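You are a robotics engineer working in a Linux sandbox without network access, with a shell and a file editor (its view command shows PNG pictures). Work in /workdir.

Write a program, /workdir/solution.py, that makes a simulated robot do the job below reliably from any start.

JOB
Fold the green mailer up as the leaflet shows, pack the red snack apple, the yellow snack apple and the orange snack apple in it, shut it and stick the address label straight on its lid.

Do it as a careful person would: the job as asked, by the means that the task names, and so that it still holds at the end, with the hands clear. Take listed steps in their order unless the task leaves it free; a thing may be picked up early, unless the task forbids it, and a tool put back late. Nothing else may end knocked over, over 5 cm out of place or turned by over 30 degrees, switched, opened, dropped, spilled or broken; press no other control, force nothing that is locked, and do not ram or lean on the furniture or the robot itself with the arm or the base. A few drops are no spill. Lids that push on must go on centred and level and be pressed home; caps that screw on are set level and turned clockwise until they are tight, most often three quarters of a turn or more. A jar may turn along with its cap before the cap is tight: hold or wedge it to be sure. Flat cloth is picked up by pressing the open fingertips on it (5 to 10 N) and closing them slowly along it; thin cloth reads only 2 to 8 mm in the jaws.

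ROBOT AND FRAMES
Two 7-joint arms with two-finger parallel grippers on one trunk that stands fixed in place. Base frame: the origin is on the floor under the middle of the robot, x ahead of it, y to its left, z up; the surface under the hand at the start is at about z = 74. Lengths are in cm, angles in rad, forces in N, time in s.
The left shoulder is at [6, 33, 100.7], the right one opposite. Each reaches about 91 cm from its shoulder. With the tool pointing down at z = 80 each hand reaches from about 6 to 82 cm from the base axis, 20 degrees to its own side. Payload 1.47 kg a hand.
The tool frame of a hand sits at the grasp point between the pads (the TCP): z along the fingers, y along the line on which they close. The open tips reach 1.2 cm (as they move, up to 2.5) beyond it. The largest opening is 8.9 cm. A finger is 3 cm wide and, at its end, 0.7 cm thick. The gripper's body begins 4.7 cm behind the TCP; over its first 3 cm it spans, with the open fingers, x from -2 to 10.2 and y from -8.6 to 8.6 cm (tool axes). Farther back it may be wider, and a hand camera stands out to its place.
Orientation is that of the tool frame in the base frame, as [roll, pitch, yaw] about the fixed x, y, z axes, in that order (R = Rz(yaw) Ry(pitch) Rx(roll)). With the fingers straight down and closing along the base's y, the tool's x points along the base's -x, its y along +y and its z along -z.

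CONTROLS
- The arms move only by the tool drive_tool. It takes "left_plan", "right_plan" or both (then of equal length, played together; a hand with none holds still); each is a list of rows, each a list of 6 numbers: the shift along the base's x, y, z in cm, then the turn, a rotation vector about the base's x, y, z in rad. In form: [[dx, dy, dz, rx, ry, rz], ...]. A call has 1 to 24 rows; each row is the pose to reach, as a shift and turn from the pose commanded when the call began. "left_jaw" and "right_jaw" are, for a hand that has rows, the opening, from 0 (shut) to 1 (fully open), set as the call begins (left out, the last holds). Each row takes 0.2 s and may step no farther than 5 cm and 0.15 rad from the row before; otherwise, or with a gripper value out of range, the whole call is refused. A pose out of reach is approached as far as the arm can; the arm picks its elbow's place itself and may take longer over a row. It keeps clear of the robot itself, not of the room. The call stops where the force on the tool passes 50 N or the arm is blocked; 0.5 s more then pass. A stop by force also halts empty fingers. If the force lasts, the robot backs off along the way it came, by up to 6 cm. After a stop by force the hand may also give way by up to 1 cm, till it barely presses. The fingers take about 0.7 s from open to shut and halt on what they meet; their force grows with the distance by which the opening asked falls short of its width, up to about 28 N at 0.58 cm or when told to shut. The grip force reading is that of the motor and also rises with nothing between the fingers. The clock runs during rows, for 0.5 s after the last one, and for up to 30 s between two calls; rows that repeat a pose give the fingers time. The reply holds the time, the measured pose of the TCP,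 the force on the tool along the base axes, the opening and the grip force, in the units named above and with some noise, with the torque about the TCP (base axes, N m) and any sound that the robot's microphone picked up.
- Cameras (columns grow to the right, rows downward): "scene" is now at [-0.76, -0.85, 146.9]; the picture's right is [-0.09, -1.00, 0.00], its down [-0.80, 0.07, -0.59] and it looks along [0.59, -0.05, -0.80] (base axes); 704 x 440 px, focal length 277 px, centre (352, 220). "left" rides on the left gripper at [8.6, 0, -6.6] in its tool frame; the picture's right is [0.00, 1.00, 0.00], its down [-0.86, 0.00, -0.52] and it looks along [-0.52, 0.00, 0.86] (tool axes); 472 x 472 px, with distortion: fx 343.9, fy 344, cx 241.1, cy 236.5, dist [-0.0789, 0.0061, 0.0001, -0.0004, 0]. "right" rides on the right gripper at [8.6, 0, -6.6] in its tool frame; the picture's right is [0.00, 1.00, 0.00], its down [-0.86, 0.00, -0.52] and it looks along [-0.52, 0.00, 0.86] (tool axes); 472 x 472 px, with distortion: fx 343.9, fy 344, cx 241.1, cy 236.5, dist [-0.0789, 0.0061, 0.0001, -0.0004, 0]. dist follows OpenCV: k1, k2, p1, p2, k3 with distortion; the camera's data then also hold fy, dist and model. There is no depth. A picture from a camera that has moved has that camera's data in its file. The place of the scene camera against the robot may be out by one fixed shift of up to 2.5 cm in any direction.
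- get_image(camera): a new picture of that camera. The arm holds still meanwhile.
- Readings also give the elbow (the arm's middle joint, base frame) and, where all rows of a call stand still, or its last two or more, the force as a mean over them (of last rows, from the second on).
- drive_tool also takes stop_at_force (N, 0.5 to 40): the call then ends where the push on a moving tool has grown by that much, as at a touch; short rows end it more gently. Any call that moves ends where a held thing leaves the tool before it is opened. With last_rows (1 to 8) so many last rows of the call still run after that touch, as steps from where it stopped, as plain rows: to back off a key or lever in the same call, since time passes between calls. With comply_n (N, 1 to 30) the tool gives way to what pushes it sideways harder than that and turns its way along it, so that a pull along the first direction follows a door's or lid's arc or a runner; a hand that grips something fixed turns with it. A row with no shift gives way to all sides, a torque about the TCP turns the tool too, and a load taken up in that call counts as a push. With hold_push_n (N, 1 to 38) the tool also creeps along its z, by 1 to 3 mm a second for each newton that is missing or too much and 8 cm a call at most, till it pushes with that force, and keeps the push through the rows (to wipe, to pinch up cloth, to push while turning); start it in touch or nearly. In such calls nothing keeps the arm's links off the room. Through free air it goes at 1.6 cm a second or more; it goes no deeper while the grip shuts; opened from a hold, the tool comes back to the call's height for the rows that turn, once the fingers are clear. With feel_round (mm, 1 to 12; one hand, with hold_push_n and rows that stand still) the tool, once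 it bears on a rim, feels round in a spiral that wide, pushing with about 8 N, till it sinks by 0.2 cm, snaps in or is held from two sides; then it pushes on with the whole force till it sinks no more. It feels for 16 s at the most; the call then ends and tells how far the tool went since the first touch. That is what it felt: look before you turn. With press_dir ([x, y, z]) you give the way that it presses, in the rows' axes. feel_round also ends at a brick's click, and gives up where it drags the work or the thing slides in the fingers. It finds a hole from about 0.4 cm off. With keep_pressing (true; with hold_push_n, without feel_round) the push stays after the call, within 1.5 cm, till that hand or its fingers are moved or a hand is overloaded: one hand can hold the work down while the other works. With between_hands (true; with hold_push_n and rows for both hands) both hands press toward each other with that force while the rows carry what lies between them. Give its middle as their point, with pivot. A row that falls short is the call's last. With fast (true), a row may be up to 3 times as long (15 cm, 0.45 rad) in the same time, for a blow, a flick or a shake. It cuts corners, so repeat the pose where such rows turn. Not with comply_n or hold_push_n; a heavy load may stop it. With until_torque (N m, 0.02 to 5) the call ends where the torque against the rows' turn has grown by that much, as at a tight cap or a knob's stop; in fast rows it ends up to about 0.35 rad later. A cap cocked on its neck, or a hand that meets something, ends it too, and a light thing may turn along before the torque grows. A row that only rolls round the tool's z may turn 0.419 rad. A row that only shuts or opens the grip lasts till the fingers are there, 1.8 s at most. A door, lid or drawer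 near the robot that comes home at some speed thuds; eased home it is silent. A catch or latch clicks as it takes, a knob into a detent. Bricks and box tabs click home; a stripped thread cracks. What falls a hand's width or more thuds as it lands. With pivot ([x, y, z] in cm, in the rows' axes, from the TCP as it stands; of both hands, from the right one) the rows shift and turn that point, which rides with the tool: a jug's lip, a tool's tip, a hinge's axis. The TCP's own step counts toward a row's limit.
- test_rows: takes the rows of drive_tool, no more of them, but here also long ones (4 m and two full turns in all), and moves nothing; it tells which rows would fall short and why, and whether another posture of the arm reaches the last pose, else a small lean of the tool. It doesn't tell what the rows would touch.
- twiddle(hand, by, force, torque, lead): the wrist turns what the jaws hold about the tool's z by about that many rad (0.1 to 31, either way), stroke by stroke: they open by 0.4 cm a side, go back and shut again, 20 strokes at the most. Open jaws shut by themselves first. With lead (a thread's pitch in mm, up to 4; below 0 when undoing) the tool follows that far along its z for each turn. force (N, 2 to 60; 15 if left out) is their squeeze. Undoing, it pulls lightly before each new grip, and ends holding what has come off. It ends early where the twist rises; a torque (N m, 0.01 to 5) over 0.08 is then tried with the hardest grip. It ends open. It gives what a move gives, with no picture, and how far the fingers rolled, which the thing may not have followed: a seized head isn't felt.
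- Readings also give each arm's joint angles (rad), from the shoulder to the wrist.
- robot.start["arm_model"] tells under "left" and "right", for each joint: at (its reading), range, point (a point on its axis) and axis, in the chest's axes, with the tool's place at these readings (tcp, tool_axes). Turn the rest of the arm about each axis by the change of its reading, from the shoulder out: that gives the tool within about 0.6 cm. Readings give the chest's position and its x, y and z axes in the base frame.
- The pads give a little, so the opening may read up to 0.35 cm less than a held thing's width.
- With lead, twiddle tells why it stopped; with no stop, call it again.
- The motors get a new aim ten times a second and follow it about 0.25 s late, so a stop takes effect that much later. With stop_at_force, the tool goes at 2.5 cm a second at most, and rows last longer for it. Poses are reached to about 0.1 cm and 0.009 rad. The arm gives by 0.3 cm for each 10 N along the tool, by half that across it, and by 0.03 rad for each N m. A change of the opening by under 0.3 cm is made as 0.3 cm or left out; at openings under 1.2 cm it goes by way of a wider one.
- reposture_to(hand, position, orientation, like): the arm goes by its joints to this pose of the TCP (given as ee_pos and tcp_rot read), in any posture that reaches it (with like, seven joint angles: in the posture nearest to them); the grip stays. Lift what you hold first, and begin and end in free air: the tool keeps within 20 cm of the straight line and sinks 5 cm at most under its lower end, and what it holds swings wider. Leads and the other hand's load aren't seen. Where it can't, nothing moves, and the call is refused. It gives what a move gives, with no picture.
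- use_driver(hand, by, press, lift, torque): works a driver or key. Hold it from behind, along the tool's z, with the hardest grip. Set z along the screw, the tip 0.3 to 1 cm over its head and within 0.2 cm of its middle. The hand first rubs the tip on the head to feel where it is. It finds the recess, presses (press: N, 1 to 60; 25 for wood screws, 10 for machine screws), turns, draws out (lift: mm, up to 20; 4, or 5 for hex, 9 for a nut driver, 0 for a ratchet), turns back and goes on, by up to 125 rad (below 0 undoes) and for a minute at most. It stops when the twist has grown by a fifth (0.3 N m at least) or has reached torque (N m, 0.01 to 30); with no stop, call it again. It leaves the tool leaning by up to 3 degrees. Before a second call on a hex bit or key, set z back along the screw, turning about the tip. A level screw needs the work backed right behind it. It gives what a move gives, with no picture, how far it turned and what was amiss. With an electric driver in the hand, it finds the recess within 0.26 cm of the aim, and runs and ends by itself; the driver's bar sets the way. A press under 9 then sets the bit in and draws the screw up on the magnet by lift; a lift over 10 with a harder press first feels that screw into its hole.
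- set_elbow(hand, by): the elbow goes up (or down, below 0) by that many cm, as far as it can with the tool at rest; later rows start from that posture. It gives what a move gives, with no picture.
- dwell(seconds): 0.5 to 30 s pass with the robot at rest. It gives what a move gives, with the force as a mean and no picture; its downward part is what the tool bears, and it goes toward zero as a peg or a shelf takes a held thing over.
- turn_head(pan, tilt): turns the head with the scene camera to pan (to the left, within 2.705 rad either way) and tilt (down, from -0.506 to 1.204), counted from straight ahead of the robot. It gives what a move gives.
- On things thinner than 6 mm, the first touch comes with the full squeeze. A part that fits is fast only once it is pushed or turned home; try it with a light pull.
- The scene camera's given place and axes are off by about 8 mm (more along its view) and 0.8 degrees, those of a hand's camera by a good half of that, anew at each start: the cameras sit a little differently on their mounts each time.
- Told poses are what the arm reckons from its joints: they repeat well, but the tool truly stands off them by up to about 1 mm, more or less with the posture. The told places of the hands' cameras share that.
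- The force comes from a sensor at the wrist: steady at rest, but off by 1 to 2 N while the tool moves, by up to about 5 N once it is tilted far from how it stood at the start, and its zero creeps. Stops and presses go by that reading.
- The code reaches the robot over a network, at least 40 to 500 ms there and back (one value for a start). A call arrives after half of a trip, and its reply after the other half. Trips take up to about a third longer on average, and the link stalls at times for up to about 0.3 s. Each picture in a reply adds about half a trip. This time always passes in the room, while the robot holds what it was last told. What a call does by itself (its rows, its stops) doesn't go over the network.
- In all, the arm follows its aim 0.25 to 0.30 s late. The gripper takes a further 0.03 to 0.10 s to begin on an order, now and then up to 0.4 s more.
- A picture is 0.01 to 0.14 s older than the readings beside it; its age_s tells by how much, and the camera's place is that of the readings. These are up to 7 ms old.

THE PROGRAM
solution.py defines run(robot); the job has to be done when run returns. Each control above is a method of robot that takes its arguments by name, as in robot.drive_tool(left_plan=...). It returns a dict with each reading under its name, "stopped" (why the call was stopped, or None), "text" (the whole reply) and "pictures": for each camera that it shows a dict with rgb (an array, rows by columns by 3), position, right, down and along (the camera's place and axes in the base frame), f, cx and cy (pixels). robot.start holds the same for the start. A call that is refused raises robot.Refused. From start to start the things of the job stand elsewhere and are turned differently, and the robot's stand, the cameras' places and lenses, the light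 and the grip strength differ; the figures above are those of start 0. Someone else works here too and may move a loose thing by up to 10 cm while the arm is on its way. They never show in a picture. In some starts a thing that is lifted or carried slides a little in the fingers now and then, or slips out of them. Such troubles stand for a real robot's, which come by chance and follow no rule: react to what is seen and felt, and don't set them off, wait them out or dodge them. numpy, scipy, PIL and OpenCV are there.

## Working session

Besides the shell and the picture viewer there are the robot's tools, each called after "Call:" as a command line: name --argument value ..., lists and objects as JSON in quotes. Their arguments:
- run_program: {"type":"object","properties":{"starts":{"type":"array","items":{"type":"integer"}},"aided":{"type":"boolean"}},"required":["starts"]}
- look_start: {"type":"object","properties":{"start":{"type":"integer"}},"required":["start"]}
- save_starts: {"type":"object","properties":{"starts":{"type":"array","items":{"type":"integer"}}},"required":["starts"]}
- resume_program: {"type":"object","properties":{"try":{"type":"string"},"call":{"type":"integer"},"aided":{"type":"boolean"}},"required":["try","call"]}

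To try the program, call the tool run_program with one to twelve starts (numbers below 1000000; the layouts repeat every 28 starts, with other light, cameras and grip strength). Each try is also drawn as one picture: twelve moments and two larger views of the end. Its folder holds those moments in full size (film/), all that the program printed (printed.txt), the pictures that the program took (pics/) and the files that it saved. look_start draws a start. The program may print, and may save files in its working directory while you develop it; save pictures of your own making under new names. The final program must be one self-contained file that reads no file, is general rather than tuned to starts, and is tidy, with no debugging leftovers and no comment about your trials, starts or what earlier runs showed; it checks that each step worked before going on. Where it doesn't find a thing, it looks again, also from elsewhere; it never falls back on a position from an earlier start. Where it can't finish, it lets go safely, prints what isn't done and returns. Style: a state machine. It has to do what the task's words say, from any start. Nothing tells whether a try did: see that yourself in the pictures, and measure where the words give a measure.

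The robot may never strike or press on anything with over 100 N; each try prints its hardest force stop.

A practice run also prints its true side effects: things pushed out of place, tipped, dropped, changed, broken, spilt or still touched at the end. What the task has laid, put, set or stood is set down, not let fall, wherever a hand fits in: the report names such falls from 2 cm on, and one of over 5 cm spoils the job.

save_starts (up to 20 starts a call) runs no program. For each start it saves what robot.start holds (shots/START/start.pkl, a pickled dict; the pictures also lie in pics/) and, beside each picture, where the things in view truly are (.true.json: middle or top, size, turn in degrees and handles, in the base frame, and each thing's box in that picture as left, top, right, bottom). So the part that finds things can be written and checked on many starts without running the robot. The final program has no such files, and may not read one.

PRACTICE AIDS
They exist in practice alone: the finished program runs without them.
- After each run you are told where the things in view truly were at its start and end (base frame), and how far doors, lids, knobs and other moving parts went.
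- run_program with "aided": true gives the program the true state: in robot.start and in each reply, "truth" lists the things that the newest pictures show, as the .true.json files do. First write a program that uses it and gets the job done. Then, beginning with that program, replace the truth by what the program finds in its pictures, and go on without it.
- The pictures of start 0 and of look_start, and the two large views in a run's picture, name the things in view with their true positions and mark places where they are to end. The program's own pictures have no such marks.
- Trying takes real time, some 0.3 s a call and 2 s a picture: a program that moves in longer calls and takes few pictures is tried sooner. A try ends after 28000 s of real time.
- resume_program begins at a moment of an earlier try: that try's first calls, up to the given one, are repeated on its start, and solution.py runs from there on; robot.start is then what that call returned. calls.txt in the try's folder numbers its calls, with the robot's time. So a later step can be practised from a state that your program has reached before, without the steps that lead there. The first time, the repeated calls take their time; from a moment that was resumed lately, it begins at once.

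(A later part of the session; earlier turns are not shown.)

```bash
cd /workdir; cat src/e_job.py
```

```text
# ---------------------------------------------------------------- the job

class Job:
    """The state machine. Each state does one step and checks it; the next one follows unless it names another."""

    TRIES = 6

    def __init__(self, robot):
        self.robot, self.bot = robot, Bot(robot, self.clearance)
        self.eyes, (self.left, self.right) = Eyes(self.bot), self.bot.arms
        self.mishaps = Trouble, robot.Refused, ValueError, IndexError, cv2.error
        self.room = self.plan = None
        self.worker, self.holder, self.hold_at = self.right, None, None
        self.apples, self.packed, self.load = [], 0, None
        self.pinch, self.labelled = None, False
        left, right = (lambda step, arm=arm: functools.partial(step, arm) for arm in self.bot.arms)
        self.states = {
            'survey': self.survey, 'slide': self.slide, 'back wall': self.back_wall, 'front wall': self.front_wall,
            'right ears': right(self.ears), 'left ears': left(self.ears),
            'left flap': left(self.flap), 'left latch': left(self.latch),
            'right flap': right(self.flap), 'right latch': right(self.latch),
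            'place': self.place, 'pack': self.pack, 'right wing': self.right_wing, 'left wing': self.left_wing,
            'tuck': self.tuck, 'crease': self.crease, 'shut': self.shut,
            'peel': self.peel, 'stick': self.stick, 'smooth': self.smooth}

    def run(self, state='survey'):
        names, failures = [*self.states, 'done'], collections.Counter()
        while state != 'done':
            try:
                for arm in self.bot.arms:
                    if arm.twisted and arm is not self.holder:
                        self.stand_aside(arm)
                state = self.states[state]() or names[names.index(state) + 1]
            except self.mishaps as trouble:
                print(f'{state}: {trouble}')
                failures[state] += 1
                self.back_off()
                if failures[state] == self.TRIES:
                    self.put_label_back()
                    print('Not done:', ', '.join(names[names.index(state):-1]))
                    return
                state = getattr(trouble, 'back_to', None) or state
        print('The mailer is folded, packed, shut and labelled.')

    # Moving about and looking.

    def clearance(self, arm, points):
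        """How near points of this arm's hand come to anything that is known."""
        other = self.bot.other(arm)
        gaps = [apart(points, hand_points(other.pose, other.gap)) - 5]
        gaps += [apart(points, [(*apple, TABLE + APPLE)]) - APPLE for apple in self.apples]
        if self.room:
            gaps += [self.room.clearance(points), apart(points, MAILER.surface(self.eyes.state))]
        return min(gaps)

    def stand_aside(self, *arms):
        for arm in arms or self.bot.arms:
            if arm is self.holder:
                self.let_go()
            if norm(arm.aim.p - aside(arm).p) > 2:
                arm.travel(aside(arm))
            if arm.twisted:
                self.untwist(arm)

    def untwist(self, arm):
        """Turns the shoulder back at a pose where the upper arm stands upright."""
        upright = aside(arm) + 15 * X
        arm.move(upright)
        with self.careful():
            arm.raise_elbow(20)
            arm.swing_to(upright)
        arm.move(aside(arm))

    def look(self, hand, *loose):
        self.worker = hand
        lookout(hand, self.eyes.box)
        return self.eyes.track([hand], loose)

    def approach(self, poise, arms, *loose):
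        """Goes to poses near the mailer and looks, till the mailer lies where it was expected."""
        for _ in range(3):
            expected = self.eyes.box
            poise(expected)
            if self.eyes.track(arms, loose).near(expected, 1.5, 5):
                return self.eyes.box
        raise Trouble('the mailer does not stay in its place')

    def angle(self, hinge):
        return self.eyes.state[hinge]

    def expect(self, hinge, low, high, back_to=None):
        if not low <= self.angle(hinge) <= high:
            name = hinge if isinstance(hinge, str) else f'{"right" if hinge[1] > 0 else "left"} {hinge[0]}'
            raise Trouble(f'the {name} panel stands at {self.angle(hinge):.0f} degrees', back_to)

    def careful(self):
        return contextlib.suppress(*self.mishaps)

    def back_off(self):
        """Takes the hands away, sets a carried apple down and looks at what has become of the mailer."""
        for arm in self.bot.arms:
            if arm is not self.holder and arm.pose.p[2] < TABLE + 26:
                with self.careful():
                    if arm.gap < 2 and not (self.pinch and arm is self.left):
                        arm.grip(3)
                    arm.move(arm.aim.back(8), arm.aim.back(10) + 4 * UP)
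        with self.careful():
            if self.holder:
                self.let_go()
        with self.careful():
            if self.load:
                self.park('pack' if self.angle(('outer', 1)) > 80 else 'slide')
        with self.careful():
            self.stand_aside()
            if self.plan:
                self.eyes.track([])
        with self.careful():
            if self.plan:
                self.look(self.worker)
                self.stand_aside()

    def put_label_back(self):
        if self.pinch:
            with self.careful():
                grip = label_grip(self.room.feeder, self.pinch) + UP
                self.left.travel(grip + 10 * UP)
                self.left.move(grip, step=1)
                self.left.grip(4)
                self.left.move(grip.back(8))
                self.stand_aside()

    # Holding the mailer by its lid.

    def hold(self, arm, station):
        if self.holder is not arm:
            if self.holder:
                self.stand_aside(self.holder)
            box = self.approach(lambda box: poise_at_lid(arm, box, self.angle('back'), self.angle('lid')),
                                [arm], 'back')
            self.holder, self.hold_at = arm, (box, self.angle('back'), self.angle('lid'))
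            grip_lid(arm, *self.hold_at)
        if not 0.12 < arm.gap < 0.6:
            raise Trouble('the lid is not between the fingers')
        if not station.near(self.hold_at[0], 3, 8):
            self.stand_aside(self.bot.other(arm))
        arm.move(lid_grip(arm, station, *self.hold_at[1:]), step=1.5)
        self.hold_at = (station, *self.hold_at[1:])
        self.eyes.state = placed(self.eyes.state, station)

    def let_go(self):
        """Eases the back wall to where it will stay by itself, and leaves the lid."""
        arm, self.holder = self.holder, None
        for shape in (self.eyes.state, *self.eyes.shapes):
            shape['wing', 1] = min(shape['wing', 1], LID_CREASED['wing', 1])
            if shape['back'] > 80 > max(shape['outer', 1], shape['outer', -1]):
                shape.update(BACK_UP)
        if self.hold_at and 0.12 < arm.gap < 0.6:
            box, back, lid = self.hold_at
            angles = np.linspace(back, self.angle('back'), 5)
            with self.careful():
                arm.move(*[lid_grip(arm, box, angle, lid) for angle in angles], step=1.5)
        leave_lid(arm)

    def ready(self, stage, *loose):
        """Makes room for a stage, brings the mailer there by its lid and looks at it.
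        If it is not where the hand has put it, the lid has slid in the fingers and is gripped anew."""
        self.clear_way(stage)
        hand, station = self.plan.hands[stage], self.plan.stations[stage]
        self.hold(self.bot.other(hand), station)
        if not self.look(hand, *loose).near(station, 0.8, 2.2):
            self.let_go()
            self.hold(self.bot.other(hand), station)
            self.look(hand, *loose)
        return self.eyes.box

    # The other things on the table.

    def inside(self, apple):
        return self.angle(('outer', 1)) > 80 and (np.abs(self.eyes.box.local((*apple, 0))[:2]) < (10, 6.5)).all()

    def loose_apples(self, view):
        return [apple for apple in spot_apples(view, self.eyes.state)
                if self.room.on_table(apple) and not self.inside(apple)]

    def find_apples(self):
        """Looks for the apples that are not packed: with the head, and then with the hands."""
        self.stand_aside(self.right)
        self.apples = self.loose_apples(self.eyes.view('scene'))
        for arm, (x, y) in itertools.product((self.right, self.left), ((12, -45), (32, -40), (32, -12), (8, -15))):
            if len(self.apples) + self.packed >= 3:
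                return
            pose = viewpoint(arm, self.room, vec(self.room.edge(0) + x, y * arm.side, TABLE), 130, 30)
            if pose:
                self.stand_aside()
                arm.travel(pose, gap=OPEN)
                self.apples += [apple for apple in self.loose_apples(self.eyes.view(arm.name))
                                if all(norm(apple - known) > 4 for known in self.apples)]
        if len(self.apples) + self.packed < 3:
            raise Trouble('an apple is missing')

    def check_table(self, stage):
        """Looks whether an apple or the feeder has been moved. If so, finds it and plans anew. Gives the picture."""
        view = self.eyes.view('scene')
        feeder_moved = feeder_has_left(view, placed(self.eyes.state, self.room.feeder), self.bot.arms)
        if len(self.apples) + self.packed < 3 or self.apples and any(
                all(norm(apple - known) > 4 for known in self.apples) for apple in self.loose_apples(view)):
            self.find_apples()
        if feeder_moved:
            self.stand_aside()
            if label := spot_label(self.eyes.view('scene'), self.eyes.state):
                self.room.feeder = frame_of(label)
                self.plan.lay_out(stage, None if stage == 'slide' else self.eyes.box)
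        return view

    def reachable(self, arm, poses):
        """The first of these poses at an apple that the arm reaches from above without touching anything."""
        return next((pose for pose in poses if self.clearance(arm, np.concatenate(
            [hand_points(pose.back(distance), OPEN) for distance in (0, 2, 5)])) > 0.8
            and arm.kinematics.follows([pose + 11 * UP, pose.back(6), pose])), None)

    def grip_for(self, apple, tool, off):
        """An arm that can take this apple and its pose there, or None."""
        return next(((arm, grip) for arm in (self.right, self.left)
                     if (grip := self.reachable(arm, apple_grips(arm, apple, tool, off)))), None)

    def pick(self, choice, tool, off=0.0):
        """Takes the first of these apples that a hand can get at, after a close look at it."""
        known = self.apples
        for apple in choice:
            self.apples = [other for other in known if other is not apple]
            if way := self.grip_for(apple, tool, off):
                break
        for _ in range(3):
            if not way:
                raise Trouble('an apple is out of reach')
            arm, grip = way
            if arm is self.left:
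                self.stand_aside()
            elif arm is self.holder:
                self.let_go()
            arm.travel(grip + 11 * UP, gap=OPEN)
            seen = [place for place in self.loose_apples(self.eyes.view(arm.name))
                    if all(norm(place - other) > 3 for other in self.apples)]
            if not seen:
                raise Trouble('an apple is not where it was')
            place = min(seen, key=lambda place: norm(place - apple))
            shift, apple = vec(*(place - apple), 0), place
            if norm(shift) < 2:
                self.load = arm, grip.R
                take_apple(arm, grip + shift)
                return self.check_load()
            way = self.grip_for(apple, tool, off)
        raise Trouble('an apple does not stay in its place')

    def check_load(self):
        arm = self.load[0]
        if not 4.3 < arm.gap < 6.3:
            self.load = None
            raise Trouble('there is no apple in the hand')
        return arm

    def park(self, stage):
        arm, tool = self.check_load(), self.load[1]
        for place in self.plan.parking_places(arm.pose.p[:2], self.apples, stage)[:60]:
            put = self.reachable(arm, apple_grips(arm, place, tool, leans=[0]))
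            if put:
                arm.travel(put + 9 * UP)
                set_apple_down(self.check_load(), put, 2.5, 2.5)
                self.load, self.apples = None, self.apples + [place]
                arm.move(put + 11 * UP)
                return
        raise Trouble('there is no place to park an apple')

    def clear_way(self, stage):
        """Parks the apples that stand where a stage needs room."""
        self.check_table(stage)
        while blocking := [apple for apple in self.apples if not self.plan.free_stages(apple, stage)]:
            self.pick(sorted(blocking, key=lambda apple: apple[1]), axes(-UP, X))
            self.park(stage)

    # The states that fold the box.

    def survey(self):
        """Finds everything, and the errors of the cameras, and plans the work."""
        for arm in self.bot.arms:
            with self.careful():
                arm.swing_to(aside(arm))
        self.stand_aside()
        for pan, tilt in ((None, None), (-0.1, 0.9), (0.3, 0.8), (-0.4, 0.8)):
            if tilt:
                self.robot.turn_head(pan=pan, tilt=tilt)
            views = [self.eyes.view('scene')]
            blank, label = spot_blank(views[0], self.eyes.state), spot_label(views[0], self.eyes.state)
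            if blank and label:
                break
        else:
            raise Trouble('the blank or the label is not in sight')
        self.eyes.state.update(blank)
        self.room = Room(views[0], self.eyes.state, label, spot_apples(views[0], self.eyes.state))
        for arm in self.bot.arms:
            for heading, height in ((205, 27), (320, 20), (80, 27)):
                if pose := viewpoint(arm, self.room, self.eyes.box.point(*PIVOT), heading, height):
                    arm.travel(pose, gap=OPEN)
                    views.append(self.eyes.view(arm.name))
            self.stand_aside(arm)
        self.eyes.calibrate(views)
        label = spot_label(views[0], self.eyes.state) or label
        self.room = Room(views[0], self.eyes.state, label, spot_apples(views[0], self.eyes.state))
        self.find_apples()
        self.plan = Plan(self.bot, self.room)

    def slide(self):
        """Brings the flat blank to the table's edge, with its lid away from the robot."""
        self.check_table('slide')
        strokes = self.plan.slide(self.eyes.box)
        self.clear_way('slide')
        for fingers, way in strokes:
            self.stand_aside()
            blank = self.approach(functools.partial(poise_at_notches, self.bot, fingers), self.bot.arms)
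            if not blank.near(way[0], 3, 8):
                raise Trouble('the blank is not where it should be')
            steer_blank(self.bot, fingers, blend(blank, way[1]) + way[2:])
            self.eyes.state = placed(self.eyes.state, way[-1])
            self.eyes.track(self.bot.arms)
        if not self.eyes.box.near(self.plan.stations['back wall'], 1.5, 4):
            raise Trouble('the blank did not follow the fingers')

    def back_wall(self):
        if self.angle('back') < 40:
            self.clear_way('back wall')
            hand = self.plan.hands['back wall']
            helper = self.bot.other(hand)
            blank = self.approach(functools.partial(poise_at_tuck, hand, helper), [helper])
            if not blank.near(self.plan.stations['back wall'], 2, 6) and self.angle('back') < 10:
                raise Trouble('the blank has been moved', 'slide')
            self.eyes.foresee(BACK_UP, {'back': 25}, loose=['back'])
            get_under_tuck(hand, helper, blank, 12.8 + self.room.edge(blank.y) - blank.x)
            sweep_back_wall(hand, helper, blank)
            self.eyes.track([helper])
        self.expect('back', 40, 75)

    def front_wall(self):
        self.clear_way('front wall')
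        hand, station = self.plan.hands['front wall'], self.plan.stations['front wall']
        helper = self.bot.other(hand)
        if not self.look(hand, 'front').near(station, 2.5, 6):
            self.hold(hand, station)
            self.let_go()
            self.look(hand, 'front')
        if self.angle('front') < 40:
            pin_base(helper, self.eyes.box, 2.5)
            blank = self.eyes.track([hand])
            self.eyes.foresee({'front': 52}, {'front': 20}, loose=['front'])
            raise_front_wall(hand, blank)
            poise_at_front_wall(hand, blank)
            self.eyes.track([hand])
            self.expect('front', 40, 110)
        for force in (27, 31, 35):
            if self.angle('front') < 88.5:
                blank = self.eyes.box
                self.eyes.foresee(FRONT_UP, {'front': 70}, loose=['front', 'back'])
                pin_base(helper, blank, 4.3)
                poise_at_front_wall(hand, blank)
                fold_front_wall(hand, helper, blank, force)
                self.look(hand)
        self.expect('front', 84, 110)

    def ears(self, hand):
        box = self.ready(f'{hand.name} ears')
        done, ears = ears_in(hand.side), [('front ear', hand.side), ('back ear', hand.side)]
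        self.eyes.foresee(done, {**done, ears[0]: -41}, {**done, ears[1]: 0}, loose=['front'])
        fold_ears(hand, box, self.hold_at[1])
        self.look(hand)
        for ear in ears:
            self.expect(ear, 80, 105)

    def curl(self, hand):
        return self.angle(('top', hand.side)) + self.angle(('inner', hand.side))

    def stand_front_wall(self, hand):
        """A front wall that leans out lifts its ears into the side flap's way."""
        for angle in (86, 88):
            if self.angle('front') < 84.5:
                self.eyes.foresee({'front': angle}, loose=['front'])
                nudge_front_wall(hand, self.eyes.box, angle)
                self.look(hand)

    def flap(self, hand):
        """Raises a side flap and curls it over the ears."""
        side = hand.side
        if self.curl(hand) < 35:
            self.ready(f'{hand.name} flap', 'front')
            self.stand_front_wall(hand)
            box, hold_at = self.eyes.box, self.hold_at
            self.eyes.foresee({**raised(side), 'back': 88, 'lid': 3}, {**flap(side, 30, 0, 0), 'back': 88, 'lid': 3},
                              loose=[('outer', side), ('inner', side)])
            self.hold_at = (hold_at[0], 89, 2)
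            raise_side(hand, self.holder, box, *hold_at)
            self.look(hand)
        if self.curl(hand) < 35:
            raise Trouble('the side flap is not curled')

    def latch(self, hand):
        """Latches the side flap inside the box, where its tabs click into the floor."""
        side, clicks = hand.side, self.bot.clicks
        if self.angle(('outer', side)) < 80:
            self.ready(f'{hand.name} latch', 'front', ('outer', side), ('inner', side))
            self.stand_front_wall(hand)
            hold_at, self.hold_at = self.hold_at, (self.hold_at[0], 89, 2)
            stand_back_wall(self.holder, *hold_at)
            self.eyes.state.update(back=88, lid=3)
            box = self.eyes.track([hand])
            self.eyes.foresee(latched(side), sprung(side), loose=['front'])
            latch_side(hand, box, self.curl(hand) > 78)
            box = self.look(hand)
            for _ in range(2):
                if self.angle(('outer', side)) > 80:
                    self.eyes.foresee({}, sprung(side))
                    seat_side(hand, box)
                    box = self.look(hand)
                if self.bot.clicks > clicks:
                    break
        self.expect(('outer', side), 85, 95)

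    # The states that pack the box and shut it.

    def place(self):
        """Sets the box where it is to be packed, and sees that both sides hold by themselves."""
        self.ready('pack')
        self.stand_aside(self.left)
        self.eyes.foresee({}, sprung(1), sprung(-1), loose=['back'])
        self.look(self.right)
        for arm in self.bot.arms:
            self.expect(('outer', arm.side), 85, 95, f'{arm.name} latch')

    def pack(self):
        """Counts the apples in the box, and puts the next one, red before yellow before orange, where there is room."""
        self.stand_aside(self.left)
        box = self.approach(functools.partial(look_inside, self.right), [self.right])
        packed = [box.local((*apple, 0))[:2] for apple in spot_apples(self.eyes.views[1], self.eyes.state)
                  if self.inside(apple)]
        self.packed = len(packed)
        if self.packed >= 3:
            self.apples = []
            return None
        self.stand_aside()
        view = self.check_table('pack')
        apples = sorted(self.apples, key=functools.partial(yellowness, view, self.eyes.state), reverse=self.packed > 0)
        slot = max(SLOTS, key=lambda slot: min([4.5] + [norm(apple - slot[:2]) for apple in packed]))
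        arm = self.pick(apples, slot_pose(box, slot).R, slot[2])
        box = self.approach(lambda box: arm.travel(over_slot(box, slot)), [])
        set_apple_down(self.check_load(), slot_pose(box, slot), 7.5, 0.7)
        self.load = None
        arm.move(over_slot(box, slot))
        return 'pack'

    def wing(self, hand, box):
        hinge = 'wing', hand.side
        self.eyes.foresee({hinge: 95}, {hinge: 45})
        fold_wing(hand, box)
        self.look(hand)
        self.expect(hinge, 80, 110)

    def right_wing(self):
        self.wing(self.right, self.ready('close'))

    def hold_wing(self):
        """Hands the mailer over to the right hand, which holds the lid together with its wing."""
        if self.holder is not self.right:
            grip_wing(self.right, self.look(self.right))
            if self.holder:
                self.let_go()
            self.holder, self.hold_at = self.right, None
            self.eyes.state['wing', 1] = 172
        if not 0.4 < self.right.gap < 1.2:
            self.let_go()
            raise Trouble('the wing is not between the fingers')
        return self.look(self.left)

    def left_wing(self):
        self.wing(self.left, self.hold_wing())

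    def tuck(self):
        box = self.hold_wing()
        self.eyes.foresee(TUCK_CREASED, {'tuck': 30}, loose=['tuck'])
        fold_tuck(self.left, box)
        self.look(self.left)
        self.expect('tuck', 40, 80)

    def crease(self):
        if self.angle('lid') < 15 or self.holder:
            box = self.hold_wing()
            self.eyes.state['wing', 1] = LID_CREASED['wing', 1]
            self.eyes.foresee(LID_CREASED, loose=['lid'])
            self.holder = None
            crease_lid(self.right, box)
            self.look(self.right)
        self.expect('lid', 15, 60)
        if self.angle('lid') < 38 and self.angle(('wing', 1)) > 100:
            self.eyes.state['wing', 1] = 95
            square_wing(self.left, self.eyes.box)

    def shut(self):
        if self.angle('lid') < 86:
            lookout(self.left, self.eyes.box)
            box = self.look(self.right)
            ways = (backstop(self.left, box, lean) for lean in (0.35, 0.27, 0.2, 0.14))
            backing = next((way for way in ways if self.left.kinematics.follows(way, 0.05)), None)
            if not backing:
                raise Trouble('the back of the box is out of reach')
            self.eyes.foresee(SHUT, AJAR, loose=['lid'])
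            shut_lid(self.right, self.left, box, backing)
            self.look(self.right)
        self.expect('lid', 86, 105)
        return 'smooth' if self.labelled else None

    # The states that label it.

    def fit_label(self, label, views):
        state, count = LABEL.fit({**self.eyes.state, **label}, {'x': 1, 'y': 1, 'yaw': 4}, views, 'dark')
        if count < 12:
            raise Trouble('the label does not look as expected')
        return frame_of(state)

    def peel(self):
        self.stand_aside()
        views = [self.eyes.view('scene')]
        label = spot_label(views[0], self.eyes.state)
        if not label:
            raise Trouble('the label is not on its feeder')
        self.room.feeder = frame_of(label)
        if pose := viewpoint(self.left, self.room, self.room.feeder.point(0, 0, FEEDER_TOP), 230, 17):
            self.left.travel(pose, gap=OPEN)
            views.append(self.eyes.view('left'))
        feeder = self.room.feeder = self.fit_label(label, views)
        pinch = self.plan.pinches(self.eyes.box)[0]
        poise_at_label(self.left, feeder, pinch)
        if not self.fit_label(placed({}, feeder), [self.eyes.view('scene'), self.eyes.view('left')]).near(feeder, 1, 5):
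            raise Trouble('the feeder has been moved')
        peel_label(self.left, feeder, pinch)
        self.pinch = pinch

    def hanging_label(self, spot):
        """Looks at the label as it hangs over the lid. Tells how it sits in the fingers and bends, or None."""
        root = ORIGIN.carried(label_grip(Frame(0, 0, 0), self.pinch, 0), self.left.pose)
        views = [self.eyes.view('scene'), self.eyes.view('left')]
        for heading in (25, 100):
            if pose := viewpoint(self.right, self.room, spot.point(0, 0, LID_TOP + 4), heading, 18):
                self.right.travel(pose, gap=0)
                views.append(self.eyes.view('right'))
        spreads = {'x': 0.5, 'y': 0.5, 'yaw': 6, 'droop': 6, 'sag': 5, 'curl': 2}
        guess = {**self.eyes.state, **HANGING, 'root': root}
        state, count = LABEL.fit(guess, spreads, views, 'card', (24, 14, 8, 4, 3))
        return {key: state[key] for key in HANGING} if count >= 20 else None

    def stick(self):
        if self.labelled:
            return
        spot = label_spot(self.look(self.right))
        hover_label(self.left, spot, self.pinch)
        held = self.hanging_label(spot)
        if not held and self.left.gap < 0.015:
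            self.pinch = None
            raise Trouble('the label is not in the fingers', 'peel')
        if not label_spot(self.eyes.track([self.right])).near(spot, 1, 4):
            raise Trouble('the mailer has been moved')
        pinch, self.pinch, self.labelled = self.pinch, None, True
        lay_label(self.left, self.right, spot, pinch, held or HANGING)

    def smooth(self):
        """Presses the label down all over, and looks at the finished mailer."""
        self.stand_aside(self.left)
        self.eyes.foresee({}, AJAR, loose=['lid'])
        spot = label_spot(self.look(self.right))
        self.expect('lid', 78, 105, 'shut')
        smooth_label(self.right, spot)
        look_inside(self.right, self.eyes.box)
        spot = label_spot(self.eyes.track([self.right]))
        state, count = LABEL.fit(placed({**self.eyes.state, 'root': ORIGIN + (LID_TOP - FEEDER_TOP) * UP}, spot),
                                 {'x': 1, 'y': 1, 'yaw': 5}, self.eyes.views, 'card')
        self.stand_aside()
        if count < 15:
            raise Trouble('the label is not seen on the lid')
        if not frame_of(state).near(spot, 1.5, 4):
            print('The label is not quite straight or not quite in its place.')


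def run(robot):
    Job(robot).run()
```

```bash
cd /workdir; cat src/b_sight.py
```

```text
# ---------------------------------------------------------------- seeing

class View:
    """One picture with its camera, and the kinds of colour in it."""

    def __init__(self, camera, picture):
        self.camera = camera
        self.position = np.array(picture['position'], float)
        self.axes = np.column_stack([picture[key] for key in ('right', 'down', 'along')])
        self.focal = vec(picture['f'], picture.get('fy', picture['f']))
        self.centre = vec(picture['cx'], picture['cy']) - 0.5
        self.dist = np.array(picture.get('dist', np.zeros(5)), float)
        rgb = cv2.GaussianBlur(np.asarray(picture['rgb'], np.float32), (0, 0), 0.7) + 4
        self.shape = rgb.shape[:2]
        lowest = rgb.min(axis=2)
        grey = lowest > 0.72 * rgb.max(axis=2)
        white = np.median(rgb[grey & (lowest >= np.percentile(lowest[grey], 60))], axis=0)
        red, green, blue = np.moveaxis(rgb / white, 2, 0)
        low, high = np.minimum(np.minimum(red, green), blue), np.maximum(np.maximum(red, green), blue)
        self.level, self.hue = red, green / red
        self.colours = {
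            'card': (green > 1.22 * red) & (blue > 0.58 * green) & (blue < 1.03 * green) & (green > 0.09),
            'pale': (low > 0.45) & (low > 0.76 * high),
            'dark': (high < 0.55) & (green < 1.22 * red) & (blue > 0.9 * green) & (red < 1.25 * green),
            'fruit': (red > 1.55 * blue) & (red > 1.1 * green) & (red > 0.3)}

    def card(self):
        """Where the card shows, without specks and without the leaflet's small drawings of it."""
        _, labels, stats, _ = cv2.connectedComponentsWithStats(self.colours['card'].astype(np.uint8))
        return self.colours['card'] & (stats[:, 4] > 300)[labels]

    def place(self, mounts):
        """The camera's place and axes, corrected for how it sits on its mount."""
        error = np.array([mounts[self.camera, i] for i in range(6)])
        return self.position + self.axes @ error[:3], self.axes @ spin(error[3:])

    def project(self, points, mounts):
        position, R = self.place(mounts)
        local = (points - position) @ R
        flat = local[..., :2] / np.maximum(local[..., 2:], 0.5)
        r = np.minimum((flat ** 2).sum(axis=-1, keepdims=True), 2.0)
        k1, k2, _, _, k3 = self.dist
        return self.centre + self.focal * flat * (1 + r * (k1 + r * (k2 + r * k3)))

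    def rays(self, pixels, mounts):
        position, R = self.place(mounts)
        flat = cv2.undistortPoints(((pixels - self.centre) / self.focal).reshape(-1, 1, 2), np.eye(3),
                                   self.dist * vec(1, 1, 0, 0, 1)).reshape(-1, 2)
        rays = np.c_[flat, np.ones(len(flat))] @ R.T
        return position, rays / np.linalg.norm(rays, axis=1, keepdims=True)

    def chart(self, colour, points, mounts):
        """Whether each of a grid of points shows that colour."""
        return sample(self.colours[colour], self.project(points, mounts)) > 0.5


def sample(image, pixels):
    pixels = np.clip(pixels, -9, 9999).astype(np.float32)
    return cv2.remap(image.astype(np.float32), pixels[..., 0], pixels[..., 1], cv2.INTER_LINEAR)


def grid(xs, ys, z):
    x, y = np.meshgrid(xs, ys, indexing='ij')
    return np.stack([x, y, np.full(x.shape, float(z))], axis=-1)


def mirrored(half):
    return half + [(-x, y) for x, y in half[::-1]]


def rectangle(x0, x1, y0, y1):
    return [(x0, y0), (x1, y0), (x1, y1), (x0, y1)]


class Sheet:
    """Flat panels joined by hinges. A state gives its x, y and yaw and each hinge's angle."""

    def __init__(self, panels, height, thickness, colour):
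        self.panels, self.height, self.thickness, self.colour = panels, height, thickness, colour
        self.corners, self.rims = [], []
        for _, _, _, outline in panels.values():
            corners = np.c_[outline, np.zeros(len(outline))]
            rims = []
            for start, end in zip(corners, np.roll(corners, -1, axis=0)):
                count = max(1, round(norm(end - start) / 0.8))
                rims += [(start + (end - start) * (i + 0.5) / count, unit(end - start)) for i in range(count)]
            self.corners.append(corners)
            self.rims.append(np.array(rims))

    def frames(self, state):
        root = state.get('root', ORIGIN)
        frames = {None: (root.R @ rot(UP, state['yaw']), root.p + root.R @ vec(state['x'], state['y'], self.height))}
        for name, (parent, hinge, outward, _) in self.panels.items():
            R, shift = frames[parent]
            turn, hinge = rot(np.cross(outward, UP), state.get(name, 0)), vec(*hinge, 0)
            frames[name] = R @ turn, shift + R @ (hinge - turn @ hinge)
        return [frames[name] for name in self.panels]

    def rim(self, state):
        """Points along the panels' edges on both faces, and the edges' directions."""
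        frames = self.frames(state)
        points = np.concatenate([rims[:, 0] @ R.T + shift + self.thickness / 2 * vec(-1, 1)[:, None, None] * R[:, 2]
                                 for (R, shift), rims in zip(frames, self.rims)], axis=1)
        return points, np.concatenate([rims[:, 1] @ R.T for (R, _), rims in zip(frames, self.rims)])

    def surface(self, state):
        """Points on the panels' edges and in their middles."""
        return np.concatenate([np.r_[rims[::2, 0], corners.mean(axis=0, keepdims=True)] @ R.T + shift
                               for (R, shift), rims, corners in zip(self.frames(state), self.rims, self.corners)])

    def silhouette(self, state, view):
        mask = np.zeros(view.shape, np.uint8)
        for (R, shift), corners in zip(self.frames(state), self.corners):
            slab = corners @ R.T + shift + self.thickness / 2 * vec(-1, 1)[:, None, None] * R[:, 2]
            pixels = np.clip(view.project(slab.reshape(-1, 3), state), -2000, 2000)
            cv2.fillConvexPoly(mask, cv2.convexHull((pixels * 8).round().astype(np.int32)), 1, shift=3)
        return mask > 0

    def edges(self, state, view, background, reach):
        """Looks across the silhouette for the sheet's edge. Gives which rim points were met and where."""
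        faces, directions = self.rim(state)
        pixels = view.project(faces, state)
        along = view.project(faces[0] + 0.1 * directions, state) - pixels[0]
        across = along[:, ::-1] * vec(1, -1) / (np.linalg.norm(along, axis=1, keepdims=True) + 1e-9)
        normals, index = np.r_[across, -across], np.tile(np.arange(len(across)), 2)
        face = (((pixels[1] - pixels[0])[index] * normals).sum(axis=1) > 0).astype(int)
        start = pixels[face, index]
        covered = sample(self.silhouette(state, view), start[:, None] + normals[:, None] * vec(-2, 2, 4, 6)[:, None])
        keep = (covered[:, 0] > 0.5) & (covered[:, 1:].max(axis=1) < 0.3)
        if not keep.any():
            return np.zeros(0, int), np.zeros(0, int), np.zeros((0, 2)), np.zeros((0, 2))
        face, index, start, normals = face[keep], index[keep], start[keep], normals[keep]
        offsets = np.arange(-reach - 3, reach + 3.1, 0.5)
        lines = start[:, None] + normals[:, None] * offsets[:, None]
        level = sample(view.level, lines)
        valid = (sample(view.colours[self.colour], lines)[:, :-12] > 0.6) & (
            sample(view.colours[background], lines)[:, 12:] > 0.6)
        slope = np.abs(level[:, 7:-5] - level[:, 5:-7])
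        best = (slope * valid / (1 + (offsets[6:-6] / (1.5 * reach)) ** 2)).argmax(axis=1)
        rows, near = np.arange(len(best))[:, None], np.clip(best[:, None] + np.arange(-2, 3), 0, slope.shape[1] - 1)
        weights = slope[rows, near] ** 3 + 1e-12
        found = start + normals * ((offsets[6:-6][near] * weights).sum(axis=1) / weights.sum(axis=1))[:, None]
        met = (valid & (slope > 0.04))[rows[:, 0], best]
        return face[met], index[met], found[met], normals[met]

    def fit(self, state, spreads, views, background='pale', reaches=(14, 8, 4, 3)):
        """Adjusts the values named in spreads to the pictures. Also tells how many rim points agree."""
        names, scale = list(spreads), np.array(list(spreads.values()), float)
        first, change = np.array([state[name] for name in names], float), np.zeros(len(names))

        def adjusted(change):
            return {**state, **dict(zip(names, first + change * scale))}

        def misses(change):
            trial = adjusted(change)
            faces = self.rim(trial)[0]
            return np.concatenate([((view.project(faces[face, index], trial) - found) * normals).sum(axis=1)
                                   for view, (face, index, found, normals) in zip(views, edges)])

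        for reach in reaches:
            edges = [self.edges(adjusted(change), view, background, reach) for view in views]
            miss = misses(change)
            slopes = np.column_stack([misses(change + 0.01 * step) - miss for step in np.eye(len(names))]) / 0.01
            step = np.zeros(len(names))
            for width in np.geomspace(reach, reach / 4, 6):
                weights = 0.3 / (1 + ((miss + slopes @ step) / width) ** 2) ** 2
                step = -np.linalg.solve(slopes.T * weights @ slopes + np.eye(len(names)),
                                        slopes.T * weights @ miss + change)
            change = change + step
        return adjusted(change), int((np.abs(misses(change)) < 1.5).sum())


def mailer_panels():
    """The die-cut blank (X along the box, Y toward its lid): parent, hinge point, way outward, outline."""
    panels = {
        'base': (None, (0, 0), X, rectangle(-10.33, 10.33, -5.9, 5.9)),
        'front': ('base', (0, -5.9), -Y, rectangle(-10, 10, -12.8, -5.9)),
        'back': ('base', (0, 5.9), Y, rectangle(-10, 10, 5.9, 12.78)),
        'lid': ('back', (0, 12.78), Y, rectangle(-9.2, 9.2, 12.78, 24.27)),
        'tuck': ('lid', (0, 24.27), Y, mirrored([(8.7, 24.27), (8.7, 28.6), (8.4, 29.6), (7.7, 30.3), (6.7, 30.6)]))}
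    ear = [(10, 6.1), (15.35, 6.5), (15.35, 11), (13, 12.33), (10, 12.55)]
    wing = [(9.2, 13.05), (11.1, 13.65), (13.2, 15.4), (15.1, 17.9), (15.1, 21.45), (9.2, 23.55)]
    for side in (1, -1):
        for name, parent, hinge, outline in (
                ('outer', 'base', 10.33, rectangle(10.33, 17.23, -5.95, 5.95)),
                ('top', ('outer', side), 17.23, rectangle(17.23, 17.91, -5.95, 5.95)),
                ('inner', ('top', side), 17.91, [(17.91, -5.6), (24.55, -5.25), (24.55, 5.25), (17.91, 5.6)]),
                ('front ear', 'front', 10, [(x, -y) for x, y in ear]),
                ('back ear', 'back', 10, ear),
                ('wing', 'lid', 9.2, wing)):
            panels[name, side] = (parent, (side * hinge, 0), side * X, [(side * x, y) for x, y in outline])
    return panels


MAILER = Sheet(mailer_panels(), TABLE + 0.15, 0.3, 'card')
FEEDER_TOP = 7.5
LABEL = Sheet({'held': (None, (0, 0), X, rectangle(-5, -1.67, -5, -1.67)),
               'droop': ('held', (0, -1.67), Y, rectangle(-5, -1.67, -1.67, 5)),
               'sag': ('droop', (-1.67, 0), X, rectangle(-1.67, 1.67, -5, 5)),
               'curl': ('sag', (1.67, 0), X, rectangle(1.67, 5, -5, 5))}, TABLE + FEEDER_TOP, 0.02, 'pale')
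FEEDER = Sheet({'block': (None, (0, 0), X, rectangle(-6, 6, -2, 8.3))}, TABLE + 3.7, 7.4, 'dark')
APPLE = 2.65


def place_of(state):
    return {key: state[key] for key in ('x', 'y', 'yaw')}


def frame_of(state):
    return Frame(state['x'], state['y'], state['yaw'])


def placed(state, frame):
    return {**state, 'x': frame.x, 'y': frame.y, 'yaw': frame.yaw}


def grown(mask, cells):
    disc = cv2.getStructuringElement(cv2.MORPH_ELLIPSE, (2 * cells + 1, 2 * cells + 1))
    return cv2.dilate(mask.astype(np.uint8), disc) > 0


def largest_patch(mask):
    _, labels, stats, _ = cv2.connectedComponentsWithStats(mask.astype(np.uint8))
    return labels == 1 + stats[1:, 4].argmax() if len(stats) > 1 else mask


def best_match(picture, pattern_at):
    """Slides and turns a pattern over a chart. Gives the score, the cell and the angle of the best place."""
    best = (-np.inf, None, None)
    for yaw in range(-180, 180, 4):
        scores = cv2.filter2D(picture.astype(np.float32), -1, pattern_at(yaw), borderType=cv2.BORDER_CONSTANT)
        if scores.max() > best[0]:
            best = (scores.max(), np.unravel_index(scores.argmax(), scores.shape), yaw)
    return best


def stamp(outlines, yaw, half, cell):
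    """Outlines turned by yaw and drawn about the middle of a small chart."""
    size = round(half / cell)
    chart = np.zeros((2 * size + 1, 2 * size + 1), np.uint8)
    for outline in outlines:
        cells = np.array(outline)[:, :2] @ rot(UP, yaw)[:2, :2].T / cell + size
        cv2.fillPoly(chart, [(cells[:, ::-1] * 8).round().astype(np.int32)], 1, shift=3)
    return chart.astype(np.float32)


def spot_blank(view, mounts):
    """The rough place of the flat blank anywhere on the table, or None."""
    points = grid(np.arange(10, 110), np.arange(-70, 60), TABLE)
    chart = view.chart('card', points, mounts) - 0.5 * view.chart('pale', points, mounts)
    score, cell, yaw = best_match(chart, lambda yaw: stamp(MAILER.corners, yaw, 33, 1))
    return {'x': points[cell][0], 'y': points[cell][1], 'yaw': yaw} if score > 500 else None


def spot_label(view, mounts):
    """The rough place of the label on its dark feeder, or None."""
    points = grid(np.arange(22, 95, 0.5), np.arange(-25, 70, 0.5), TABLE + FEEDER_TOP)
    dark, pale = view.chart('dark', points, mounts), view.chart('pale', points, mounts)

    def pattern(yaw):
        paper = stamp([rectangle(-4.6, 4.6, -5, 4.6)], yaw, 12, 0.5)
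        block = stamp([rectangle(-5.8, 5.8, -1.5, 8)], yaw, 12, 0.5) * (
            1 - stamp([rectangle(-4.9, 4.9, -5, 5)], yaw, 12, 0.5))
        return block / block.sum() - paper / paper.sum()

    score, cell, yaw = best_match(dark.astype(float) - pale, pattern)
    trials = [LABEL.fit({**mounts, 'x': points[cell][0], 'y': points[cell][1], 'yaw': (yaw + turn) % 360 - 180},
                        {'x': 1, 'y': 1, 'yaw': 6}, [view], 'dark', (6, 4, 3))[0] for turn in (0, 90, 180, 270)]

    def likeness(state):
        block = FEEDER.silhouette(state, view) & ~LABEL.silhouette(state, view)
        return view.colours['dark'][block].sum() - view.colours['pale'][block].sum()

    return place_of(max(trials, key=likeness)) if score > 0.9 else None


def feeder_has_left(view, state, arms):
    """Whether the feeder's place shows no feeder, as far as no arm hides it."""
    block = np.uint8(~grown(~FEEDER.silhouette(state, view) | LABEL.silhouette(state, view), 1))
    for point in np.concatenate([arm.links for arm in arms]):
        depth = (point - view.position) @ view.axes[:, 2]
        if depth > 10:
            cv2.circle(block, view.project(point, state).astype(int).tolist(), int(12 * view.focal[0] / depth), 0, -1)
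    return block.sum() > 150 and view.colours['pale'][block > 0].mean() > 0.3


def spot_apples(view, mounts):
    """The middles of the apples that stand on the table, from their round outlines."""
    mask = cv2.morphologyEx(view.colours['fruit'].astype(np.uint8), cv2.MORPH_OPEN, np.ones((3, 3), np.uint8))
    height, apples = TABLE + APPLE, []

    def misses(middle, eye, rim):
        return np.linalg.norm(np.cross(rim, vec(*middle, height) - eye), axis=1) - APPLE

    for contour in cv2.findContours(mask, cv2.RETR_EXTERNAL, cv2.CHAIN_APPROX_NONE)[0]:
        blob = cv2.drawContours(np.zeros_like(mask), [contour], 0, 1, -1)
        depth = cv2.distanceTransform(np.pad(blob, 1), cv2.DIST_L2, 5)[1:-1, 1:-1]
        eye, rim = view.rays(contour[:, 0].astype(float), mounts)
        while depth.max() > 4:
            row, column = np.unravel_index(depth.argmax(), depth.shape)
            ray = view.rays(vec(column, row), mounts)[1][0]
            distance = (height - eye[2]) / min(ray[2], -0.05)
            radius = APPLE * view.focal[0] / distance
            if not 0.65 * radius < depth.max() < 1.5 * radius:
                break
            cv2.circle(depth, (int(column), int(row)), round(1.25 * radius), 0, -1)
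            middle = (eye + distance * ray)[:2]
            fit = least_squares(misses, middle, loss='cauchy', f_scale=0.25,
                                args=(eye, rim[misses(middle, eye, rim) < 1.5]))
            if (np.abs(fit.fun) < 0.45).sum() > 2.2 * radius and all(norm(fit.x - other) > 3 for other in apples):
                apples.append(fit.x)
    return apples


def yellowness(view, mounts, apple):
    """Low for the red apple, middling for the orange one and high for the yellow one."""
    pixels = view.project(grid(*np.linspace(apple - 1.5, apple + 1.5, 7).T, TABLE + APPLE), mounts)
    return np.median(sample(view.hue, pixels))


class Room:
    """What stays where it is: the table's edges, the wall on its right, the leaflet and the label feeder."""

    CELL, BLUR, WALL_GAP = 0.25, 1.5, 7
    POINTS = grid(np.arange(15, 115, CELL), np.arange(-95, 95, CELL), TABLE)

    def __init__(self, view, state, feeder, apples):
        self.feeder = frame_of(feeder)
        xs, ys = self.POINTS[:, 0, 0], self.POINTS[0, :, 1]
        pixels = view.project(self.POINTS, state)
        level = cv2.GaussianBlur(view.level, (0, 0), 0.8)
        plain = view.colours['pale'] & (np.hypot(*np.gradient(level)) < 0.02 * level)
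        covered = sample(grown(MAILER.silhouette(state, view) | FEEDER.silhouette({**state, **feeder}, view), 5),
                         pixels) > 0.5
        for apple in apples:
            covered |= np.linalg.norm(self.POINTS[..., :2] - apple, axis=-1) < 7
        plain = sample(plain, pixels) > 0.5
        top = largest_patch(grown(~grown(~(plain | covered), 4), 4))
        bare = grown(top & plain, 6) & view.chart('pale', self.POINTS, state)
        columns = np.flatnonzero((top & plain).sum(axis=0) > 60)
        front = xs[bare[:, columns].argmax(axis=0)]
        if len(columns) < 200:
            raise Trouble('the table top is not in sight')
        self.line = vec(0, np.percentile(front, 35))
        for width in (3, 1.5, 0.7):
            near = np.abs(front - self.edge(ys[columns])) < width
            self.line = np.polyfit(ys[columns][near], front[near], 1)
        depth = self.POINTS[..., 0] - self.edge(self.POINTS[..., 1])
        self.right = float(np.median(ys[bare[(xs > self.edge(0) + 12) & (xs < self.edge(0) + 36)].argmax(axis=1)]))
        clutter = ~top & (depth > 25) & (depth < 64) & (ys > self.right + 3) & (ys < ys[columns[-1]] - 10)
        leaflet = np.zeros(top.shape, np.uint8)
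        cells = cv2.findNonZero(largest_patch(grown(~grown(~clutter, 8), 8)).astype(np.uint8))
        if cells is not None:
            cv2.fillConvexPoly(leaflet, cv2.convexHull(cells), 1)
        leaflet = np.maximum.accumulate(leaflet)
        outside, inside = (cv2.distanceTransform(mask, cv2.DIST_L2, 5) for mask in (1 - leaflet, leaflet))
        self.to_leaflet = self.CELL * (outside - inside) + self.BLUR

    def edge(self, y):
        """The x of the table's front edge."""
        return np.polyval(self.line, y)

    def on_table(self, place):
        return 0 < place[0] - self.edge(place[1]) < 70 and 0 < place[1] - self.right < 127

    def clearance(self, points):
        """How near the points come to the feeder, the wall or the leaflet, which leans back."""
        beyond = np.abs(self.feeder.local(points) - vec(0, 3.15, 0)) - vec(6, 5.15, FEEDER_TOP)
        height = points[:, 2:] - TABLE
        cells = ((points[:, :2] - height * vec(0.35, 0) - self.POINTS[0, 0, :2]) / self.CELL).astype(int)
        cells = np.clip(cells, 0, np.array(self.to_leaflet.shape) - 1)
        return min(np.linalg.norm(np.maximum(beyond, 0), axis=1).min(), self.to_leaflet[tuple(cells.T)].min(),
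                   points[:, 1].min() - self.right + self.WALL_GAP)


class Eyes:
    """The cameras, and what they have shown of the mailer."""

    CAMERAS = {'scene': 1.0, 'left': 0.6, 'right': 0.6}

    def __init__(self, bot):
        self.bot, self.views, self.shapes, self.loose = bot, [], [], []
        self.state = dict.fromkeys([*MAILER.panels, *itertools.product(self.CAMERAS, range(6))], 0.0)

    @property
    def box(self):
        return frame_of(self.state)

    def view(self, camera):
        return View(camera, self.bot.ask('get_image', camera=camera)['pictures'][camera])

    def calibrate(self, views):
        """Finds the flat blank and the errors of the cameras' mounts together."""
        spreads = {'x': 3, 'y': 3, 'yaw': 5}
        for camera, scale in self.CAMERAS.items():
            spreads.update({(camera, i): scale * spread for i, spread in enumerate((0.6, 0.6, 1.2) + 3 * (0.014,))})
        state, count = MAILER.fit(self.state, spreads, views, reaches=(30, 20, 14, 8, 4, 3, 3))
        if min(MAILER.fit(state, {'x': 0.01}, [view], reaches=(3,))[1] for view in views) < 35:
            raise Trouble('the pictures of the blank do not agree')
        self.state = state

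    def stray(self, state):
        """The share of the card near the mailer in the scene picture that lies outside its outline."""
        distance = cv2.distanceTransform(np.uint8(~MAILER.silhouette(state, self.views[0])), cv2.DIST_L2, 3)
        near = distance[self.views[0].card & (distance < 50)]
        return (near > 3).sum() / max(len(near), 1)

    def foresee(self, *shapes, loose=()):
        """Notes the shapes that the next piece of work may leave, the intended one first."""
        now = {hinge: self.state[hinge] for hinge in MAILER.panels}
        self.shapes, self.loose = [{**now, **shape} for shape in (*shapes, {})], list(loose)

    def track(self, arms, loose=()):
        """Looks with the head and these arms. Finds the mailer's place, the likeliest shape and the loose hinges."""
        self.views = [self.view(camera) for camera in ('scene', *(arm.name for arm in arms))]
        shapes, loose = self.shapes or [{}], list(dict.fromkeys([*self.loose, *loose]))
        spreads = {'x': 1.5, 'y': 1.5, 'yaw': 4, **dict.fromkeys(loose, 6)}

        def fitted(state):
            state = MAILER.fit(state, spreads, self.views, reaches=(14, 8))[0]
            for hinge in loose:
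                trials = {turn: {**state, hinge: state[hinge] + turn} for turn in range(-18, 19, 3)}
                state = trials[min(trials, key=lambda turn: self.mismatch(trials[turn]) + 0.0006 * abs(turn))]
            return MAILER.fit(state, spreads, self.views, reaches=(8, 4, 3))

        def likeliest(state):
            fits = [fitted({**state, **shape}) for shape in shapes]
            return min(fits, key=lambda fit: self.mismatch(fit[0]) - 0.004 * (fit is fits[0]))

        state, count = likeliest(self.state)
        if count < 50 or self.stray(state) > 0.04:
            trials = [MAILER.fit({**state, 'x': self.box.x + dx, 'y': self.box.y + dy, 'yaw': self.box.yaw + turn},
                                 {'x': 5, 'y': 5, 'yaw': 12}, self.views[:1], reaches=(20, 14, 8))[0]
                      for dx, dy, turn in itertools.product((-7, 0, 7), (-7, 0, 7), (-20, 0, 20))]
            state, count = likeliest(min([state, *trials], key=self.mismatch))
        if count < 50 or self.stray(state) > 0.15:
            raise Trouble('the mailer does not look as expected')
        self.state = state
        if arms:
            self.shapes, self.loose = [], []
        return self.box

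    def mismatch(self, state):
        """How many pixels of the last pictures speak against a state, as a share of the mailer's own."""
        total = 0
        for view in self.views:
            drawn = MAILER.silhouette(state, view)
            total += ((drawn & view.colours['pale']).sum() + (view.card & ~drawn).sum()) / max(view.card.sum(), 2000)
        return total
```

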